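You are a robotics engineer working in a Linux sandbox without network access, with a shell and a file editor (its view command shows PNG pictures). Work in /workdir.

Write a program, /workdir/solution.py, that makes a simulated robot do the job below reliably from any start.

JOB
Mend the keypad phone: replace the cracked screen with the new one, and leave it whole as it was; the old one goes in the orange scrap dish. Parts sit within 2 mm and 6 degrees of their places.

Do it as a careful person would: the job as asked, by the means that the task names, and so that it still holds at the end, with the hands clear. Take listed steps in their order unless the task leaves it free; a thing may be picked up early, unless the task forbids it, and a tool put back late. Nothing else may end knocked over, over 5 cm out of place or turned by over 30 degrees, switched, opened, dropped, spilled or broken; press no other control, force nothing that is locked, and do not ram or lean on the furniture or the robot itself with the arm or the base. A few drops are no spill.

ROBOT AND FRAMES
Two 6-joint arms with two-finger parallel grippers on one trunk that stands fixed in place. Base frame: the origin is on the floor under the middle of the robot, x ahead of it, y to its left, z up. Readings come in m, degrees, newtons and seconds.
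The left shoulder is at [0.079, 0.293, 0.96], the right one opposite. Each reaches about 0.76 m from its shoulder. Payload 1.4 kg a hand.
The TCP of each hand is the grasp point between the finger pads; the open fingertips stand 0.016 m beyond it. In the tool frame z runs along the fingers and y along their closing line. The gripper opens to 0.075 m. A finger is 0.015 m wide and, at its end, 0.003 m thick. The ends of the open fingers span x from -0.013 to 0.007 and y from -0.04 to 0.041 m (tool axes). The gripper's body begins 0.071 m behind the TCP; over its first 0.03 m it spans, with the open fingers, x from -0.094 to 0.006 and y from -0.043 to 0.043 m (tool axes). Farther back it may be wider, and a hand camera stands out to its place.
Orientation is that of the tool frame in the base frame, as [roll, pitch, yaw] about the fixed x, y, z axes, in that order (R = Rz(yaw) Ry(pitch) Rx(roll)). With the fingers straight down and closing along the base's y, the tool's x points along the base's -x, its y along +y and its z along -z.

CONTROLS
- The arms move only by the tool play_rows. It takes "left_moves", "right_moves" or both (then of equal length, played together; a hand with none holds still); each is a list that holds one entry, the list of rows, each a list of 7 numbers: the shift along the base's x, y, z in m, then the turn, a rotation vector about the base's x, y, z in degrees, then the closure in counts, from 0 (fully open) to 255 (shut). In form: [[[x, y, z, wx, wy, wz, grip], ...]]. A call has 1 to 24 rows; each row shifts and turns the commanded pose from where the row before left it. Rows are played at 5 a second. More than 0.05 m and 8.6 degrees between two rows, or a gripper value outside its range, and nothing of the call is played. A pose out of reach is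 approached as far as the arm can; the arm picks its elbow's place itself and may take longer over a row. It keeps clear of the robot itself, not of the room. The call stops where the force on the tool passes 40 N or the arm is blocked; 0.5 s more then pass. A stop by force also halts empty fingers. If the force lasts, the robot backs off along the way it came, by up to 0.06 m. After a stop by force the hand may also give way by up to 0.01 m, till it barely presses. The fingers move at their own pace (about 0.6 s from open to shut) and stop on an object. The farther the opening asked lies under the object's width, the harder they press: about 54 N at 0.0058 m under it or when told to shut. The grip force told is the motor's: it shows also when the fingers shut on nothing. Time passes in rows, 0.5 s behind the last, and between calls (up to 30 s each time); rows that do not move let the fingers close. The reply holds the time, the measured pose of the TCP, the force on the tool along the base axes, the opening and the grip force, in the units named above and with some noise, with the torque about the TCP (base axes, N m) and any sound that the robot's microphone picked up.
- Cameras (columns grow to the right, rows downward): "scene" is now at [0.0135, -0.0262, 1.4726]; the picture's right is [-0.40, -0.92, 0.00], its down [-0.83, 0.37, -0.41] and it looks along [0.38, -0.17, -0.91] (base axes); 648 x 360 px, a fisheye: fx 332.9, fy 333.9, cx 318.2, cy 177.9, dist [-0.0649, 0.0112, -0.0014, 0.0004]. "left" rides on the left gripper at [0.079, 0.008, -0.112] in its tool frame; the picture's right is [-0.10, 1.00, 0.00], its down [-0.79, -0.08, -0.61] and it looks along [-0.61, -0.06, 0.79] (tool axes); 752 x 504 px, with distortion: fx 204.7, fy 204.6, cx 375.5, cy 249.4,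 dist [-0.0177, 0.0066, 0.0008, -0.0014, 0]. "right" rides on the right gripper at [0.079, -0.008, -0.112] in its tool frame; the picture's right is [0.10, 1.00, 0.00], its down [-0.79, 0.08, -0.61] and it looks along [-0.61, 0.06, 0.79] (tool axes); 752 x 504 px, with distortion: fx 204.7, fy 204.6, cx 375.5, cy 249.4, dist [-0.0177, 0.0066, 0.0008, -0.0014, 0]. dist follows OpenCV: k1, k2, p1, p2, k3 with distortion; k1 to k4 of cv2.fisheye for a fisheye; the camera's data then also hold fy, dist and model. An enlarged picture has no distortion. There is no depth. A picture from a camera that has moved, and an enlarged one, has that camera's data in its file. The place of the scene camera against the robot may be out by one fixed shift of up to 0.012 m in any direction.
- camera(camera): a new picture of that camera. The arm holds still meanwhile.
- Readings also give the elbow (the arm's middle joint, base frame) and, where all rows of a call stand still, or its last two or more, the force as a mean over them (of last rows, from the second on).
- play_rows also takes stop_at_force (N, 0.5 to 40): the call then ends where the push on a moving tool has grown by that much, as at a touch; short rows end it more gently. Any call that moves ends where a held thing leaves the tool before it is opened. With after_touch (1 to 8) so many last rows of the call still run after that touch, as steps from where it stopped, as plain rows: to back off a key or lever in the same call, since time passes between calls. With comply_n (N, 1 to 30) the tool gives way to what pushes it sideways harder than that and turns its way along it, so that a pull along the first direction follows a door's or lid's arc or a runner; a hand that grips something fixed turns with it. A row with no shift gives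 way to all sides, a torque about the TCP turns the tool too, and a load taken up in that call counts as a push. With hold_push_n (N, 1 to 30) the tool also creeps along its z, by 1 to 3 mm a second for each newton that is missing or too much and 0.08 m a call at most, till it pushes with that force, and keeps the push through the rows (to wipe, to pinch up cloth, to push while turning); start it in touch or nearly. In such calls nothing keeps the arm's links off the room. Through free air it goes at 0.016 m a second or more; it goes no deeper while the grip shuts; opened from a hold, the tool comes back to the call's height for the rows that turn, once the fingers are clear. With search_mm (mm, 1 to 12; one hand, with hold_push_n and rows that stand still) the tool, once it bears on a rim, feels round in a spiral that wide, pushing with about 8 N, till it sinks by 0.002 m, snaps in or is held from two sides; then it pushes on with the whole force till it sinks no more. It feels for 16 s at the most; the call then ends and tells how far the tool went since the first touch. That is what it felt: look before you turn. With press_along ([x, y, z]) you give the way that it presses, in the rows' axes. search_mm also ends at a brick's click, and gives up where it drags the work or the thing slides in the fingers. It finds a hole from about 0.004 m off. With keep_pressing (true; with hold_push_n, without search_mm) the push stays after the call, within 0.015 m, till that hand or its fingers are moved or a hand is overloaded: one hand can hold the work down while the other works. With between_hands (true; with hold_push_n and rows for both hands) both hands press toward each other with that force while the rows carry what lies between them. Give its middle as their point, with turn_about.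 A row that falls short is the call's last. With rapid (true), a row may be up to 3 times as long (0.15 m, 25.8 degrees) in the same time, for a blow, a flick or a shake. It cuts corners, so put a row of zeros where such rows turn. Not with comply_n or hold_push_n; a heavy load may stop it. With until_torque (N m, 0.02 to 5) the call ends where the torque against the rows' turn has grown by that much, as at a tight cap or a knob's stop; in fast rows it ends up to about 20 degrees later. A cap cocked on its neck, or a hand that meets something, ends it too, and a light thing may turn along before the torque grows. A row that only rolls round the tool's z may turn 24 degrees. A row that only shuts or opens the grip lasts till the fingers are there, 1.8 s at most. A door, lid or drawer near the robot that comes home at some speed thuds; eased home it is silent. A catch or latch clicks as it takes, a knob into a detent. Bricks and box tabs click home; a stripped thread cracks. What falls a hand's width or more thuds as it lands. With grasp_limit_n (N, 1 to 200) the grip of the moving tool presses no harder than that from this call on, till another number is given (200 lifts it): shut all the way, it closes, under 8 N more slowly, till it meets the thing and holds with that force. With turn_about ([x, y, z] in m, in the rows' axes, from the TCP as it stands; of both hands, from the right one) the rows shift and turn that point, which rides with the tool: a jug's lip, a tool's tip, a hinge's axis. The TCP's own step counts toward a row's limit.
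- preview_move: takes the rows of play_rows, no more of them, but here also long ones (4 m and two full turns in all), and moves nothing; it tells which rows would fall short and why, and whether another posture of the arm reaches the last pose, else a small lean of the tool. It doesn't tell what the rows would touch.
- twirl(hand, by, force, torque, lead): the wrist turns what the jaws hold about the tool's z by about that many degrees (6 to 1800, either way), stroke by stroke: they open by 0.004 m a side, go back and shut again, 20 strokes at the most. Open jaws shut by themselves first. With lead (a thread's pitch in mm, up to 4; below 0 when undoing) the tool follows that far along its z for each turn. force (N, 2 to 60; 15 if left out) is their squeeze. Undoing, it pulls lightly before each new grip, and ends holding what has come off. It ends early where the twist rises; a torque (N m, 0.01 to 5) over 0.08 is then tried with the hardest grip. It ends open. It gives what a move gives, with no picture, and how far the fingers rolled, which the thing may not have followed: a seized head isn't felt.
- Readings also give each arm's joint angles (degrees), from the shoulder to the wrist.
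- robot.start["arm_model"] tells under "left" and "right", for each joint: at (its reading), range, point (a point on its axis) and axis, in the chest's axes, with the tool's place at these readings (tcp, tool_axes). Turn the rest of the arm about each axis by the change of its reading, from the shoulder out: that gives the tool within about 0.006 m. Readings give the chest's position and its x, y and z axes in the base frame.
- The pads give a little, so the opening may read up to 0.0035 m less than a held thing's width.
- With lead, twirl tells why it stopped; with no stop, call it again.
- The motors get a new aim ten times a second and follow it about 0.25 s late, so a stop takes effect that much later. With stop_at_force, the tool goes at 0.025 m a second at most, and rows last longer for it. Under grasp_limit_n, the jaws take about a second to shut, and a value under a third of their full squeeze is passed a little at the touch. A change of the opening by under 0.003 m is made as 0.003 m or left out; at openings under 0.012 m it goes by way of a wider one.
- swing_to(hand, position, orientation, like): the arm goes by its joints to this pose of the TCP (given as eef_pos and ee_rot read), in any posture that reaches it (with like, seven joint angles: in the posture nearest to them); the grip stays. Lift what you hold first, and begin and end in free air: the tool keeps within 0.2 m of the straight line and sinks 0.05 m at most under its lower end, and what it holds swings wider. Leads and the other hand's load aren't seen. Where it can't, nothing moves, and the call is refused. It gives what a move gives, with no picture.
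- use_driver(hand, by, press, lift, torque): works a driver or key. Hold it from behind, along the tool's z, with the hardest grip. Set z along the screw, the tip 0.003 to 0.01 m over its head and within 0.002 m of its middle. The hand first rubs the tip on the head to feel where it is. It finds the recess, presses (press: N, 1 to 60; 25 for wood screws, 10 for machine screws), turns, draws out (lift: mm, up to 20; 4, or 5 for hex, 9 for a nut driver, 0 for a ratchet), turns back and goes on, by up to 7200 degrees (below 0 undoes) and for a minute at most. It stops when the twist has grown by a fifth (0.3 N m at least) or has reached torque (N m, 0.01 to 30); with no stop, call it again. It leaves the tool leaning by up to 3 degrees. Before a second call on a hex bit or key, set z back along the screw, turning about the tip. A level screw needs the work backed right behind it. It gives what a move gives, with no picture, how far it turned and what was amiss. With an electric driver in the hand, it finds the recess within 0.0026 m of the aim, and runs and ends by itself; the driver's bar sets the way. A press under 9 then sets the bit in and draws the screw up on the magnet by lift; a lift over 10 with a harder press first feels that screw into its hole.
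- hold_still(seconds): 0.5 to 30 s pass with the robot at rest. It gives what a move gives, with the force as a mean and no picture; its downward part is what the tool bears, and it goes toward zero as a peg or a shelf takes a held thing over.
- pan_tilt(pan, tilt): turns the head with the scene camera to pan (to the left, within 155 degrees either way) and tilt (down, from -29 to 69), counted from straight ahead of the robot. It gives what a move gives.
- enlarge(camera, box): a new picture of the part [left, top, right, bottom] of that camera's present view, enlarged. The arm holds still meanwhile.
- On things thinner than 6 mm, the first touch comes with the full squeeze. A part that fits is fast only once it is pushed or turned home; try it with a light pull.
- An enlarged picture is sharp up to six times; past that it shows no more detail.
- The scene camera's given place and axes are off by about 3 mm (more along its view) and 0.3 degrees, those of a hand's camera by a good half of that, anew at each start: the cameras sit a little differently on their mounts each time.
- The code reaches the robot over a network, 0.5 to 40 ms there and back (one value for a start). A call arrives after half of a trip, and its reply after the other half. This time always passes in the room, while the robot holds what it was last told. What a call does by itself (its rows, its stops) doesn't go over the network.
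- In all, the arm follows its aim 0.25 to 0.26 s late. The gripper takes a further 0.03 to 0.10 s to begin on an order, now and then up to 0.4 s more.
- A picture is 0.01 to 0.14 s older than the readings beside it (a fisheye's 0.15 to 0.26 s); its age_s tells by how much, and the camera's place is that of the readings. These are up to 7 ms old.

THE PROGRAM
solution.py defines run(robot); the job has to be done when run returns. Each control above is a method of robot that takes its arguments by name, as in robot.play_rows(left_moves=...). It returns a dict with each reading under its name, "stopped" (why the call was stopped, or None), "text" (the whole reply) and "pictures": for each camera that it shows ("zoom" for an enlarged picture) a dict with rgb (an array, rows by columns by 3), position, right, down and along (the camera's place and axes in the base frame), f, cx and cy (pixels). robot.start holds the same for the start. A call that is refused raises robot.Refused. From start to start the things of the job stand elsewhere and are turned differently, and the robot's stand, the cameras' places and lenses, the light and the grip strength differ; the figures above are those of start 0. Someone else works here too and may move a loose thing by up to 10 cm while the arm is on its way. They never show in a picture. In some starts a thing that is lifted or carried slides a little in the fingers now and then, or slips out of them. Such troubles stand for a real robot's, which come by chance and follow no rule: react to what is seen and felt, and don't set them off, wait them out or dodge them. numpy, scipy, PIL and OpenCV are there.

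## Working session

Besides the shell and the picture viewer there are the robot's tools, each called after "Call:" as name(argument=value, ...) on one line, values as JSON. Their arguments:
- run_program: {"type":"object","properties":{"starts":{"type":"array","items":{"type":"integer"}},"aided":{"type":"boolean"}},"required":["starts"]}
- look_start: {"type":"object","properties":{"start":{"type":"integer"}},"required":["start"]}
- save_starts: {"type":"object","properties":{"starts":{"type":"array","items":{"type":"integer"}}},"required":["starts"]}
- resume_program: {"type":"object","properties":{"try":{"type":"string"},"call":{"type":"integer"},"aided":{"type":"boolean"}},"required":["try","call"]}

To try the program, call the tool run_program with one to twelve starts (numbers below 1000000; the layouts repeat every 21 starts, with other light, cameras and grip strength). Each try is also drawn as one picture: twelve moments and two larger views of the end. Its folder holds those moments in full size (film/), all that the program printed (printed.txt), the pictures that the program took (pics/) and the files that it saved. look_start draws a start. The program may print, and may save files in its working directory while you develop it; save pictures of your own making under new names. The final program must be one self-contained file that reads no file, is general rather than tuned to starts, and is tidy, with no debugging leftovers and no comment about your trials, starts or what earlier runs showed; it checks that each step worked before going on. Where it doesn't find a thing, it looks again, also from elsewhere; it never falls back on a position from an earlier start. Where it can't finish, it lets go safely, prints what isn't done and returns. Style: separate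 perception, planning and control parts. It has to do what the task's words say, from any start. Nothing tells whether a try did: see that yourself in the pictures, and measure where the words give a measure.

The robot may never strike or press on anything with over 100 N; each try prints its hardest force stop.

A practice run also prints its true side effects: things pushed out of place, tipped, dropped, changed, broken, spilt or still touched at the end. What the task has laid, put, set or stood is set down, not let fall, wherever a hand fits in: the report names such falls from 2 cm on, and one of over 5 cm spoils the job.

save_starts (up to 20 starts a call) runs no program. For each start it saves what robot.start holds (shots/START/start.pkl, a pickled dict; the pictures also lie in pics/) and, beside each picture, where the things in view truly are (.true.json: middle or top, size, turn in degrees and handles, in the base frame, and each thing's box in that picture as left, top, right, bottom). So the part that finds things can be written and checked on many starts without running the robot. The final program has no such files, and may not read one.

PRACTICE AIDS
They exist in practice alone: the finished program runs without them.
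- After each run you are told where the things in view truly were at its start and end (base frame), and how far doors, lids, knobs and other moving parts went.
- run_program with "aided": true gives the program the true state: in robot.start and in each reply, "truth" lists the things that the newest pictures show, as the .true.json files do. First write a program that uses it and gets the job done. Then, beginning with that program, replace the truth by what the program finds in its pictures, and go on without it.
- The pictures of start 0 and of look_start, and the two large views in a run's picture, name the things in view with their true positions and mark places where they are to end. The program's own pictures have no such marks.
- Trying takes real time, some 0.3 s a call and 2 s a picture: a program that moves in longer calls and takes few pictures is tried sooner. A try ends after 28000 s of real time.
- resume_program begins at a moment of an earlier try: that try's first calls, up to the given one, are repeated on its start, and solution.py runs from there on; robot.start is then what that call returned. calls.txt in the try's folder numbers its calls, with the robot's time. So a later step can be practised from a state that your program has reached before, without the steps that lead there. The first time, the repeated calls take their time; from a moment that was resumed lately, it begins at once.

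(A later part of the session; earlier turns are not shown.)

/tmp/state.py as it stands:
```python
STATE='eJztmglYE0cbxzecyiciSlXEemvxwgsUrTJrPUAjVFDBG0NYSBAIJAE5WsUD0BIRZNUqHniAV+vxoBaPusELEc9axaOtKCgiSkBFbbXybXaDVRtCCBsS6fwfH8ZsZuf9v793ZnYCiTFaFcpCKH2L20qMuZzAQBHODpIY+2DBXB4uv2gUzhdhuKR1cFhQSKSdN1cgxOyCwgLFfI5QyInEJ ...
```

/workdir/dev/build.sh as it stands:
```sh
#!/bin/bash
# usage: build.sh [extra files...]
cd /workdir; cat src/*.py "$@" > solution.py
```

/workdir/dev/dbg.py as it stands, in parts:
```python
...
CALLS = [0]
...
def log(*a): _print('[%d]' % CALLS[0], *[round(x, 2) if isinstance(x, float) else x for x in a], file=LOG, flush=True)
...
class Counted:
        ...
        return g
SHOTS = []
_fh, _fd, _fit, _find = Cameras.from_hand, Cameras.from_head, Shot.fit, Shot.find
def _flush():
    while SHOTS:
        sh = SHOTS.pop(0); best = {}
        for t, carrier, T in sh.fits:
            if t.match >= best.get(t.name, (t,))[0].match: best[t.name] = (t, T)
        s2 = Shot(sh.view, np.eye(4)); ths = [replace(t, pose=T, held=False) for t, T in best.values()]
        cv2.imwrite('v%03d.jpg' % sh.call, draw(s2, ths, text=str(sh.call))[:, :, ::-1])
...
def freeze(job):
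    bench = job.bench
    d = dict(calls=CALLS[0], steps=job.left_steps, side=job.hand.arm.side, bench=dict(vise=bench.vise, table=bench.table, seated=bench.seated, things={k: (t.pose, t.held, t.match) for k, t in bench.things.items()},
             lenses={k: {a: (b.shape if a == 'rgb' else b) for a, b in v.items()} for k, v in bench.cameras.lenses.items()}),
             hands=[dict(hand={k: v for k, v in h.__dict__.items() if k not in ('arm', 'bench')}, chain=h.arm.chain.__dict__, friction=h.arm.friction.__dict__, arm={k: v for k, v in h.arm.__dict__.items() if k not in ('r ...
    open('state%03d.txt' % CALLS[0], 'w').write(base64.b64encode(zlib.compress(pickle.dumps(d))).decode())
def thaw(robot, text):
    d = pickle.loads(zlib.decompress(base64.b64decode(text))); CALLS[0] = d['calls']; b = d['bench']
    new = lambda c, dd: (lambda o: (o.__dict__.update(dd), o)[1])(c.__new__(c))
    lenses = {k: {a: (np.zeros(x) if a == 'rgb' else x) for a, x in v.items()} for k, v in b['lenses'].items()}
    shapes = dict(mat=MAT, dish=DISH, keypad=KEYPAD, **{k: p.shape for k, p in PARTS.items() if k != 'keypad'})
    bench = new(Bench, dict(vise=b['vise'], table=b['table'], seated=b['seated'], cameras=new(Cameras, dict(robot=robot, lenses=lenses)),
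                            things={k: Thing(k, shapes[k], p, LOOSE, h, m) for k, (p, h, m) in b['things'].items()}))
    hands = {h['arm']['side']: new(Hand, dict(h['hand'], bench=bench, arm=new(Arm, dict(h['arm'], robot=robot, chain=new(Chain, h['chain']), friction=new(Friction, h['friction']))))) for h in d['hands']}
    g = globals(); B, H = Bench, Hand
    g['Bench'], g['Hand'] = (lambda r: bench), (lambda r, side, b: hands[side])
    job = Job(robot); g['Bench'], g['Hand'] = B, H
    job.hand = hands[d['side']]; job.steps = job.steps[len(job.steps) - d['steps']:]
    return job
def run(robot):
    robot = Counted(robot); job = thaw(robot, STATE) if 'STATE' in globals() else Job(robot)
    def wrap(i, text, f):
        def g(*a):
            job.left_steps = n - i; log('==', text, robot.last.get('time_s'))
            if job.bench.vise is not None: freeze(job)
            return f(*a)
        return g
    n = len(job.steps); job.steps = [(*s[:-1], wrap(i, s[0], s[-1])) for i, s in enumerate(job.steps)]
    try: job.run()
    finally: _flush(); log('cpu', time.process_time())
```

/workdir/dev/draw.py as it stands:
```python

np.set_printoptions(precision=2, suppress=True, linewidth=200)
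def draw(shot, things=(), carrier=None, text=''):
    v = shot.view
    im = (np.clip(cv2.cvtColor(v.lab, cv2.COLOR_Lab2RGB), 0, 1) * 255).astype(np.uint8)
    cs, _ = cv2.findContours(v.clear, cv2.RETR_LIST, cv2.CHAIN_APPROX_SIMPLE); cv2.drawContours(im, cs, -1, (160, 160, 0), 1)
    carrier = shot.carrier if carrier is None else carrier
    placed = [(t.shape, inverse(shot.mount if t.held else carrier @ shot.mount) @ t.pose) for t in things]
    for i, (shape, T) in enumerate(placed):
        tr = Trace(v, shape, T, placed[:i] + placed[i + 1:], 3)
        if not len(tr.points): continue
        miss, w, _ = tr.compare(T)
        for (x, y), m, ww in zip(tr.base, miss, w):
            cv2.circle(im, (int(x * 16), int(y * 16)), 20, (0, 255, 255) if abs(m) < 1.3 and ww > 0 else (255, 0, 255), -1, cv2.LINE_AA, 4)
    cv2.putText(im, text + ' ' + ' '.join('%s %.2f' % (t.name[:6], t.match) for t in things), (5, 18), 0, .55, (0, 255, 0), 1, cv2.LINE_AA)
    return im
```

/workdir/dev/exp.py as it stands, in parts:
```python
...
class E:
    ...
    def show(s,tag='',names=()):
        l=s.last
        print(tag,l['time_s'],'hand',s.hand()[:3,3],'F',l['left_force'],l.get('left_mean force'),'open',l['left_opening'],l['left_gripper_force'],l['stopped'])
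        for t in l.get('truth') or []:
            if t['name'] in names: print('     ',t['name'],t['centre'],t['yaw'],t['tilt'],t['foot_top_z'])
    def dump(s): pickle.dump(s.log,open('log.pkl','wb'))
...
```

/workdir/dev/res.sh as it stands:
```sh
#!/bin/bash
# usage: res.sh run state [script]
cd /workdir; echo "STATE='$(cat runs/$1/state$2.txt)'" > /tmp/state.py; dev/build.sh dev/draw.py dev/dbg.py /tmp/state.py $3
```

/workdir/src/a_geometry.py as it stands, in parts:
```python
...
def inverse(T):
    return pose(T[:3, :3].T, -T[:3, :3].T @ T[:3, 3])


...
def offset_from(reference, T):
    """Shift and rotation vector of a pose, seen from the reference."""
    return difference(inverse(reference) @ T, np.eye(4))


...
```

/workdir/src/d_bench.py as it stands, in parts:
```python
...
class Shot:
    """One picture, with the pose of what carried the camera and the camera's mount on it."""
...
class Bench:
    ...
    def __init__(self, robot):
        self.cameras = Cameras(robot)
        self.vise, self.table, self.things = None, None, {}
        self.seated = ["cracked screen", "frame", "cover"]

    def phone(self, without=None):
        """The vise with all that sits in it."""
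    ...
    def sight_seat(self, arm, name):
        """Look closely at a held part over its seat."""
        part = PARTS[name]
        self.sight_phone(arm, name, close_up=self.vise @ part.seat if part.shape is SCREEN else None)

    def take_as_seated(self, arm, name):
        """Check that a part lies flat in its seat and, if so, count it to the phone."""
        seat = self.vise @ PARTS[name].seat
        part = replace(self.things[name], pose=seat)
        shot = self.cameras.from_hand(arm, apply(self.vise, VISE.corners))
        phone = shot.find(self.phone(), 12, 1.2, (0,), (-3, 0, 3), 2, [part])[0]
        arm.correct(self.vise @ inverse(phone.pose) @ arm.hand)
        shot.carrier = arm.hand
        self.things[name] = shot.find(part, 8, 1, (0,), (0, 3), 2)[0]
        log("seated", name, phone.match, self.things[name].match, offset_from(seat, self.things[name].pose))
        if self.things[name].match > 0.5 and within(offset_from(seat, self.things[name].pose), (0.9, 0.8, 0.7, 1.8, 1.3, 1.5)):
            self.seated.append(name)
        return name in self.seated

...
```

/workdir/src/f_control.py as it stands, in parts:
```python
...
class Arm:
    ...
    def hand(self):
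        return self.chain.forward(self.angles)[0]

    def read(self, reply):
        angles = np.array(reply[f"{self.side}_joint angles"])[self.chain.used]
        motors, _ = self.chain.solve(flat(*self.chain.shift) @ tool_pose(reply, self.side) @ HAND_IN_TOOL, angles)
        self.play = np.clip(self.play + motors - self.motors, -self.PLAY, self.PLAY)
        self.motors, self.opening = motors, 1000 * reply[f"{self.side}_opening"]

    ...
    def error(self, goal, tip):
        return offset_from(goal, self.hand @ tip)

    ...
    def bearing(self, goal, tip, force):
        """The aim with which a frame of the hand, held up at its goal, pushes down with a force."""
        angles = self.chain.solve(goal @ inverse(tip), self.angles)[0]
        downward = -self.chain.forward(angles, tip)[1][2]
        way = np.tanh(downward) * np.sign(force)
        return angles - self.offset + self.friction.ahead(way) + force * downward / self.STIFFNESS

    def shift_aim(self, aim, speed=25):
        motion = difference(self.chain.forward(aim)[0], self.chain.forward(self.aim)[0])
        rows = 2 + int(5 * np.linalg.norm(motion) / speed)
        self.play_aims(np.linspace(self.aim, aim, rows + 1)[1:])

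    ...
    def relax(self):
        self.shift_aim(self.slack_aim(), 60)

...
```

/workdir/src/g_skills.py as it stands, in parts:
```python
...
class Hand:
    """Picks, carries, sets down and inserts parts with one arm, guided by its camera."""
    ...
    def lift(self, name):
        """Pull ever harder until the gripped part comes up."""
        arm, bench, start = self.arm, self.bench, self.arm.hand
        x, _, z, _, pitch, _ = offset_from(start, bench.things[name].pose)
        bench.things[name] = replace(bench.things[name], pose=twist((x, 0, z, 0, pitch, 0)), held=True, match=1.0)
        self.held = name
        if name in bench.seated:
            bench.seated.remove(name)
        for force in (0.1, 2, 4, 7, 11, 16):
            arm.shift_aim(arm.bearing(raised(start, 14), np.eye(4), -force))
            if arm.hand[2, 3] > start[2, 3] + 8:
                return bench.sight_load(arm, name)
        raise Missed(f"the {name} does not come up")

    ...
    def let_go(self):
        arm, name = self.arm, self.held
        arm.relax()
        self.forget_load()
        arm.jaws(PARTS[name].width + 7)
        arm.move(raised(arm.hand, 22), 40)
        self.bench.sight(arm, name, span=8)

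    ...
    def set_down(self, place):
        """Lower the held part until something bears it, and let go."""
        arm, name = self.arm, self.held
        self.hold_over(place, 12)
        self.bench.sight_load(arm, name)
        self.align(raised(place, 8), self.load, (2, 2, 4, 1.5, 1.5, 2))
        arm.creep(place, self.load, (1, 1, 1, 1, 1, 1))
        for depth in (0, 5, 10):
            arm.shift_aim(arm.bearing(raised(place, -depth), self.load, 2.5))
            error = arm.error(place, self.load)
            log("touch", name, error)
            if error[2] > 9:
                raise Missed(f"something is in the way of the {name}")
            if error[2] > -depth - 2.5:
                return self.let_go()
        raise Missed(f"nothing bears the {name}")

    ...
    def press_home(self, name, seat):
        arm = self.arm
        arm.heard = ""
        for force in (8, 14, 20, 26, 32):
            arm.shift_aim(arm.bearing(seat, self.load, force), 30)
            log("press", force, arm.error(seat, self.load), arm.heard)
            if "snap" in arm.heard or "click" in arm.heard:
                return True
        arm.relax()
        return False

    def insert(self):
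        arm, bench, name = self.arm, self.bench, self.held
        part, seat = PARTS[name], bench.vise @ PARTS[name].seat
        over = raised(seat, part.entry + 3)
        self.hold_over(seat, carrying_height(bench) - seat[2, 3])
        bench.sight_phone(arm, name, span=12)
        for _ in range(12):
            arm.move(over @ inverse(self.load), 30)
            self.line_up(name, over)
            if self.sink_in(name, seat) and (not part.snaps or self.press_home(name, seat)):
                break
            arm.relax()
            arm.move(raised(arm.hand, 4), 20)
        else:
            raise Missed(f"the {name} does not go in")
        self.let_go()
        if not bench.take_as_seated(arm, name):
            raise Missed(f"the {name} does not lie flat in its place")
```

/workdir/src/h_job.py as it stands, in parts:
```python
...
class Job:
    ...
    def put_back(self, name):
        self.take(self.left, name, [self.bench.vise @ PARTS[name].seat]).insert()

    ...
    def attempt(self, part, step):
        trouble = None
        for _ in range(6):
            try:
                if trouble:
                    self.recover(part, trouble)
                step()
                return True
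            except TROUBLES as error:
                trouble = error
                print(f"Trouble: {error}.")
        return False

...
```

View /tmp/m.png

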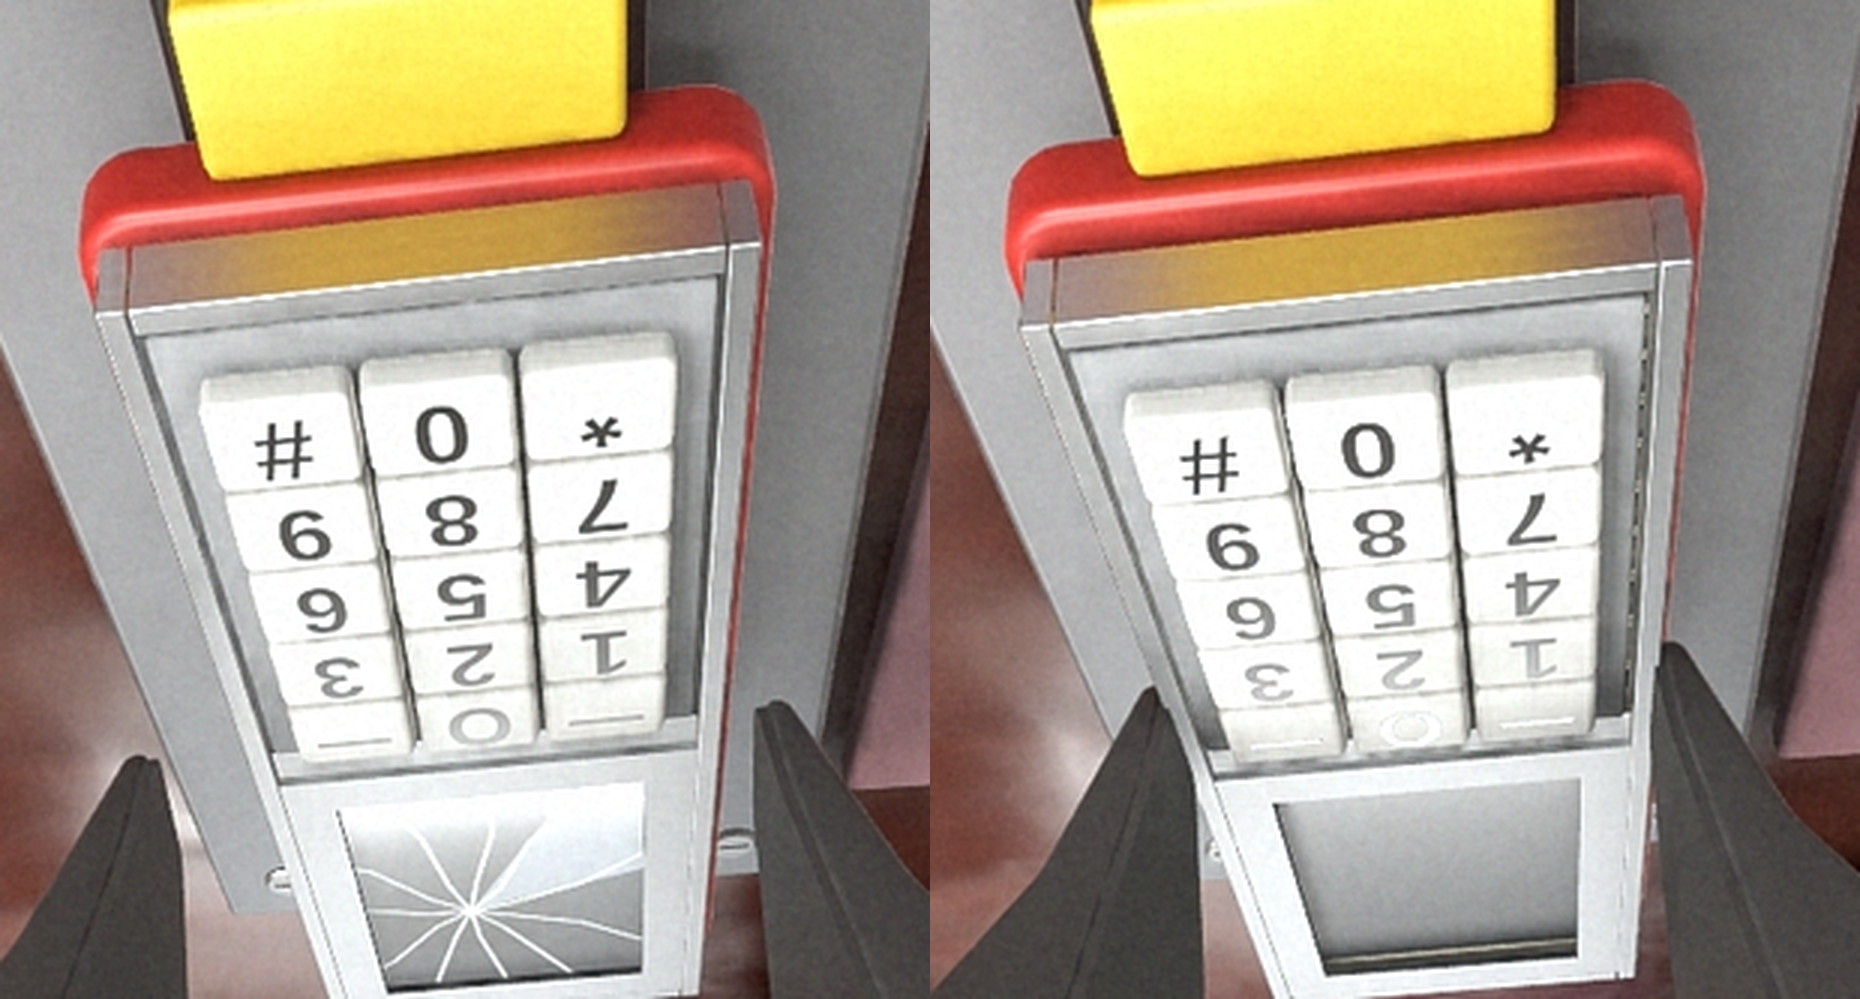

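```bash
cd /workdir; cat > dev/e5.py <<'E'
def run(robot):
    robot = Counted(robot); job = thaw(robot, STATE); L, bench = job.left, job.bench; arm = L.arm
    job.left_steps = 2
    def ph(self, name, seat):
        freeze(job)
        arm.heard = ""
        for force in (4, 8, 11, 14, 17, 20):
            arm.shift_aim(arm.bearing(seat, self.load, force), 15)
            f = robot.last['left_force']
            e0 = arm.error(seat, self.load)
            off, sh = arm.offset.copy(), arm.chain.shift.copy()
            bench.sight_seat(arm, name)
            log("press", force, f, e0, arm.error(seat, self.load), offset_from(np.eye(4), self.load)[[0, 2, 4]], arm.heard)
            arm.offset, arm.chain.shift = off, sh
        arm.relax()
        raise SystemExit
    Hand.press_home = ph
    try: job.put_back("frame")
    except SystemExit: pass
    _flush()
E
dev/res.sh 031_start0 127 dev/e5.py
```

```text
(no output)
```

Call:
resume_program(try="031_start0", call=127)

```text
start 0: the program ran to its end; ended at 248 s after 39 calls; force stops 0; side effects: keypad frame is still touched; picture: runs/033_start0/film.png
truly, at the start (base frame, m): new screen middle [0.539, 0.177, 0.766], turned -92.0 degrees; keypad middle [0.488, 0.1, 0.786], turned -90.0 degrees; front cover middle [0.515, 0.1, 0.784], turned -90.0 degrees; cracked screen middle [0.542, 0.1, 0.783], turned -90.0 degrees; orange scrap dish top [0.515, -0.026, 0.754], turned -92.0 degrees; scrap dish middle [0.515, -0.026, 0.76], turned -92.0 degrees; screen rest middle [0.483, 0.213, 0.757], turned -92.0 degrees
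truly, at the end (base frame, m): new screen middle [0.542, 0.1, 0.783], turned -90.0 degrees; keypad middle [0.488, 0.1, 0.786], turned -90.0 degrees; screen frame middle [0.515, 0.1, 0.783], turned -90.0 degrees; front cover middle [0.422, -0.023, 0.754], turned -180.0 degrees; cracked screen middle [0.516, -0.025, 0.756], turned -108.0 degrees; orange scrap dish top [0.515, -0.026, 0.754], turned -92.0 degrees; screen rest middle [0.483, 0.213, 0.757], turned -92.0 degrees; scrap dish middle [0.515, -0.026, 0.76], turned -92.0 degrees; kitchen scale tare button middle [0.634, 0.165, 0.769], slid to -0.0 (shut 0.0, open 0.002); kitchen scale middle [0.72, 0.22, 0.759], turned -90.0 degrees; precision screwdriver middle [0.741, -0.217, 0.758], turned -57.0 degrees; glue tube middle [0.853, -0.098, 0.763], turned -123.0 degrees; scrap parts tub middle [0.91, 0.125, 0.77], turned -90.0 degrees; silicone work mat middle [0.778, -0.202, 0.751], turned -90.0 degrees; good parts tub middle [0.91, 0.25, 0.77], turned -90.0 degrees; tweezers middle [0.735, -0.281, 0.757], turned 22.0 degrees
truly, parts that move: kitchen scale tare button slides from 0 (shut) to 2 (open) mm: -0 at the start, -0 to -0 on the way, -0 at the end
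```

```bash
cd /workdir; cat $(ls -d runs/* | tail -1)/log.txt
```

```text
[139] grip frame 42.6 3.29 [0.56 0.19 1.02 0.08 0.64 0.11] [ 1.19 -0.5   1.02 -0.11  0.42 -0.04]
[151] sink frame [ 0.7  -0.16  1.7   0.22 -0.45  0.29] [ 5.92 -5.26 23.62] 0.97
[153] sink frame [ 0.25 -0.52  0.8   0.24 -0.16  0.19] [ 5.88 -5.2  23.64] 0.97
[155] press 4 [5.1, -3.3, 4.9] [ 0.02 -0.4   0.26  0.26 -0.12  0.19] [ 0.42 -0.48  0.75  0.19 -0.38  0.26] [ 5.84 -5.12 23.67] 
[157] press 8 [2.9, -1.7, 8.9] [-0.33 -0.43 -0.27  0.23 -0.03  0.2 ] [-0.59 -0.55  0.69  0.25 -0.55  0.25] [ 5.86 -5.17 23.72] 
[159] press 11 [-2.8, 1.0, 13.0] [-0.88 -0.13 -1.03  0.25  0.02  0.21] [-0.52 -0.54  0.57  0.2  -0.46  0.23] [ 5.88 -5.19 23.88] 
[161] press 14 [2.8, -2.6, 15.7] [-1.19 -0.02 -1.2   0.14 -0.03  0.13] [-0.54 -0.55  0.55  0.05 -0.4   0.21] [ 5.82 -5.19 24.18] 
[163] press 17 [-2.3, 1.4, 18.0] [-1.79  0.26 -2.67  0.13  0.31  0.13] [-0.9  -0.23 -0.32  0.05 -0.26  0.21] [ 5.78 -5.06 24.51] snap
[165] press 20 [-2.2, 0.8, 21.8] [-1.98  0.63 -3.2  -0.02  0.24  0.17] [-0.94 -0.21 -0.27 -0.22 -0.3   0.23] [ 5.72 -4.96 24.95] snap
```

```bash
cd /workdir; python3 - <<'E'
s=open('dev/dbg.py').read()
s=s.replace("""        s2 = Shot(sh.view, np.eye(4))""","""        META.append(dict(call=sh.call, mount=sh.mount, carrier=sh.carrier, f=sh.view.f, centre=sh.view.centre, clear=np.packbits(sh.view.clear), fits={k: (T, t.match, t.held) for k, (t, T) in best.items()}))
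        s2 = Shot(sh.view, np.eye(4))""")
s=s.replace("SHOTS = []","SHOTS, META = [], []\ndef _dump(): _flush(); pickle.dump(META, open('meta.pkl', 'wb'))")
s=s.replace("finally: _flush();","finally: _dump();")
s=s.replace("d = dict(calls=CALLS[0], steps=job.left_steps, side=job.hand.arm.side, bench=dict(vise=bench.vise, table=bench.table, seated=bench.seated, things=","d = dict(calls=CALLS[0], steps=job.left_steps, side=job.hand.arm.side, bench=dict(rest={k: v for k, v in bench.__dict__.items() if k not in ('cameras', 'things')}, things=")
s=s.replace("dict(vise=b['vise'], table=b['table'], seated=b['seated'], cameras","dict(b['rest'], cameras")
open('dev/dbg.py','w').write(s)

s=open('src/g_skills.py').read()
s=s.replace("""            bench.seated.remove(name)
""","""            bench.seated.remove(name)
            if PARTS[name].snaps:
                bench.learn_seat(arm, name)
""")
s=s.replace("part, seat = PARTS[name], bench.vise @ PARTS[name].seat\n        over","part, seat = PARTS[name], bench.vise @ bench.seats[name]\n        over")
s=s.replace("""        for force in (8, 14, 20, 26, 32):
            arm.shift_aim(arm.bearing(seat, self.load, force), 30)
            log("press", force, arm.error(seat, self.load), arm.heard)
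""","""        for force in (4, 8, 11, 14, 17, 20, 23):
            arm.shift_aim(arm.bearing(seat, self.load, force), 20)
            e0, keep = arm.error(seat, self.load), (arm.offset.copy(), arm.chain.shift.copy())
            self.bench.sight_seat(arm, name)
            log("press", force, e0, arm.error(seat, self.load), offset_from(np.eye(4), self.load)[[0, 2, 4]], arm.heard)
            arm.offset, arm.chain.shift = keep
""")
s=s.replace("""        self.let_go()
        if not bench.take""","""        arm.relax()
        bench.sight_seat(arm, name)
        log("home", arm.error(seat, self.load))
        self.let_go()
        if not bench.take""")
open('src/g_skills.py','w').write(s)

s=open('src/d_bench.py').read()
s=s.replace("""        self.seated = ["cracked screen", "frame", "cover"]
""","""        self.seated = ["cracked screen", "frame", "cover"]
        self.seats = {name: part.seat for name, part in PARTS.items()}
""")
s=s.replace("""    def take_as_seated(self""","""    def learn_seat(self, arm, name):
        \"\"\"Note where a gripped part is seen to sit, so that the same errors of sight cancel out later.\"\"\"
        self.sight_seat(arm, name)
        self.seats[name] = inverse(self.vise) @ arm.hand @ self.things[name].pose
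        log("learnt", name, offset_from(PARTS[name].seat, self.seats[name]), self.things[name].match)

    def take_as_seated(self""")
s=s.replace("(0.9, 0.8, 0.7, 1.8, 1.3, 1.5)","(1.5, 1.2, 2.0, 2.5, 2, 1.5)")
open('src/d_bench.py','w').write(s)
s=open('src/h_job.py').read()
s=s.replace("for _ in range(6):","for _ in range(2):")
open('src/h_job.py','w').write(s)
E
sed -i 's/for _ in range(12):/for _ in range(6):/' src/g_skills.py; dev/build.sh dev/draw.py dev/dbg.py
```

```text
(no output)
```

Call:
run_program(starts=[0,1,2,3])

```text
start 0: the program ran to its end; ended at 470 s after 315 calls; force stops 0; side effects: none; picture: runs/034_start0/film.png
truly, at the start (base frame, m): new screen middle [0.539, 0.177, 0.766], turned -92.0 degrees; keypad middle [0.488, 0.1, 0.786], turned -90.0 degrees; front cover middle [0.515, 0.1, 0.784], turned -90.0 degrees; cracked screen middle [0.542, 0.1, 0.783], turned -90.0 degrees; orange scrap dish top [0.515, -0.026, 0.754], turned -92.0 degrees; scrap dish middle [0.515, -0.026, 0.76], turned -92.0 degrees; screen rest middle [0.483, 0.213, 0.757], turned -92.0 degrees
truly, at the end (base frame, m): new screen middle [0.542, 0.1, 0.783], turned -90.0 degrees; keypad middle [0.488, 0.1, 0.786], turned -90.0 degrees; screen frame middle [0.515, 0.1, 0.783], turned -90.0 degrees; front cover middle [0.515, 0.1, 0.784], turned -90.0 degrees; cracked screen middle [0.514, -0.024, 0.756], turned -108.0 degrees; orange scrap dish top [0.515, -0.026, 0.754], turned -92.0 degrees; screen rest middle [0.483, 0.213, 0.757], turned -92.0 degrees
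truly, parts that move: kitchen scale tare button slides from 0 (shut) to 2 (open) mm: -0 at the start, -0 to -0 on the way, -0 at the end
[196] Trouble: the new screen does not go in.
[313] Trouble: out of reach.
[315] Trouble: out of reach.
[315] The phone is mended.

start 1: the program ran to its end; ended at 535 s after 338 calls; force stops 0; side effects: none; picture: runs/034_start1/film.png
truly, at the start (base frame, m): new screen middle [0.445, 0.225, 0.766], turned -76.0 degrees; keypad middle [0.388, 0.1, 0.786], turned -90.0 degrees; front cover middle [0.415, 0.1, 0.784], turned -90.0 degrees; cracked screen middle [0.442, 0.1, 0.783], turned -90.0 degrees; orange scrap dish top [0.376, 0.002, 0.754], turned -88.0 degrees; scrap dish middle [0.376, 0.002, 0.76], turned -88.0 degrees; screen rest middle [0.38, 0.244, 0.757], turned -76.0 degrees; kitchen scale tare button middle [0.534, 0.165, 0.769], slid to -0.0 (shut 0.0, open 0.002); kitchen scale middle [0.62, 0.22, 0.759], turned -90.0 degrees
truly, at the end (base frame, m): new screen middle [0.442, 0.1, 0.783], turned -90.0 degrees; keypad middle [0.288, 0.113, 0.756], turned 180.0 degrees; screen frame middle [0.288, 0.087, 0.753], turned 180.0 degrees; front cover middle [0.457, -0.08, 0.754], turned -90.0 degrees; cracked screen middle [0.377, 0.002, 0.756], turned -164.0 degrees; orange scrap dish top [0.376, 0.002, 0.754], turned -88.0 degrees; screen rest middle [0.38, 0.244, 0.757], turned -76.0 degrees; kitchen scale tare button middle [0.534, 0.165, 0.769], slid to -0.0 (shut 0.0, open 0.002); scrap dish middle [0.376, 0.002, 0.76], turned -88.0 degrees
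truly, parts that move: kitchen scale tare button slides from 0 (shut) to 2 (open) mm: -0 at the start, -0 to -0 on the way, -0 at the end; tweezer leg turns from 0 (shut) to 3 (open) degrees: -0 at the start, -0 to -0 on the way, -0 at the end
[60] Trouble: the mat is not where it was expected.
[231] Trouble: the frame does not go in.
[323] Trouble: the frame does not go in.
[338] Not done: press the frame back on; press the cover back on.

start 2: the program ran to its end; ended at 564 s after 358 calls; force stops 0; side effects: none; picture: runs/034_start2/film.png
truly, at the start (base frame, m): new screen middle [0.446, 0.132, 0.766], turned -86.0 degrees; keypad middle [0.388, 0.0, 0.786], turned -90.0 degrees; front cover middle [0.415, 0.0, 0.784], turned -90.0 degrees; cracked screen middle [0.442, 0.0, 0.783], turned -90.0 degrees; orange scrap dish top [0.334, -0.184, 0.754], turned -124.0 degrees; screen rest middle [0.386, 0.162, 0.757], turned -86.0 degrees; scrap dish middle [0.334, -0.184, 0.76], turned -124.0 degrees; kitchen scale tare button middle [0.534, 0.065, 0.769], slid to -0.0 (shut 0.0, open 0.002); kitchen scale middle [0.62, 0.12, 0.759], turned -90.0 degrees
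truly, at the end (base frame, m): new screen middle [0.442, 0.0, 0.783], turned -90.0 degrees; keypad middle [0.388, 0.0, 0.786], turned -90.0 degrees; screen frame middle [0.415, 0.0, 0.783], turned -90.0 degrees; front cover middle [0.414, -0.096, 0.754], turned -90.0 degrees; cracked screen middle [0.333, -0.184, 0.756], turned -140.0 degrees; orange scrap dish top [0.334, -0.185, 0.754], turned -124.0 degrees; scrap dish middle [0.334, -0.185, 0.76], turned -124.0 degrees; screen rest middle [0.386, 0.162, 0.757], turned -86.0 degrees
truly, parts that move: kitchen scale tare button slides from 0 (shut) to 2 (open) mm: -0 at the start, -0 to -0 on the way, -0 at the end; tweezer leg turns from 0 (shut) to 3 (open) degrees: -0 at the start, -0 to -0 on the way, -0 at the end
[267] Trouble: the cover does not go in.
[345] Trouble: the cover does not go in.
[358] Not done: press the cover back on.

start 3: the program ran to its end; ended at 648 s after 409 calls; force stops 0; side effects: none; picture: runs/034_start3/film.png
truly, at the start (base frame, m): new screen middle [0.504, 0.27, 0.766], turned -89.0 degrees; keypad middle [0.438, 0.15, 0.786], turned -90.0 degrees; front cover middle [0.465, 0.15, 0.784], turned -90.0 degrees; cracked screen middle [0.492, 0.15, 0.783], turned -90.0 degrees; orange scrap dish top [0.458, 0.046, 0.754], turned -86.0 degrees; screen rest middle [0.445, 0.303, 0.757], turned -89.0 degrees; scrap dish middle [0.458, 0.046, 0.76], turned -86.0 degrees; kitchen scale tare button middle [0.584, 0.215, 0.769], slid to -0.0 (shut 0.0, open 0.002); kitchen scale middle [0.67, 0.27, 0.759], turned -90.0 degrees
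truly, at the end (base frame, m): new screen middle [0.492, 0.15, 0.783], turned -90.0 degrees; keypad middle [0.438, 0.15, 0.786], turned -90.0 degrees; screen frame middle [0.465, 0.15, 0.783], turned -90.0 degrees; front cover middle [0.355, 0.036, 0.754], turned 180.0 degrees; cracked screen middle [0.458, 0.046, 0.756], turned -101.0 degrees; orange scrap dish top [0.458, 0.046, 0.754], turned -86.0 degrees; screen rest middle [0.445, 0.303, 0.757], turned -89.0 degrees; kitchen scale tare button middle [0.584, 0.215, 0.769], slid to -0.0 (shut 0.0, open 0.002)
truly, parts that move: kitchen scale tare button slides from 0 (shut) to 2 (open) mm: -0 at the start, -0 to -0 on the way, -0 at the end; tweezer leg turns from 0 (shut) to 3 (open) degrees: -0 at the start, -0 to -0 on the way, -0 at the end
[300] Trouble: the cover does not go in.
[393] Trouble: the cover does not go in.
[407] Trouble: out of reach.
[409] Trouble: out of reach.
[409] Not done: press the cover back on.
```

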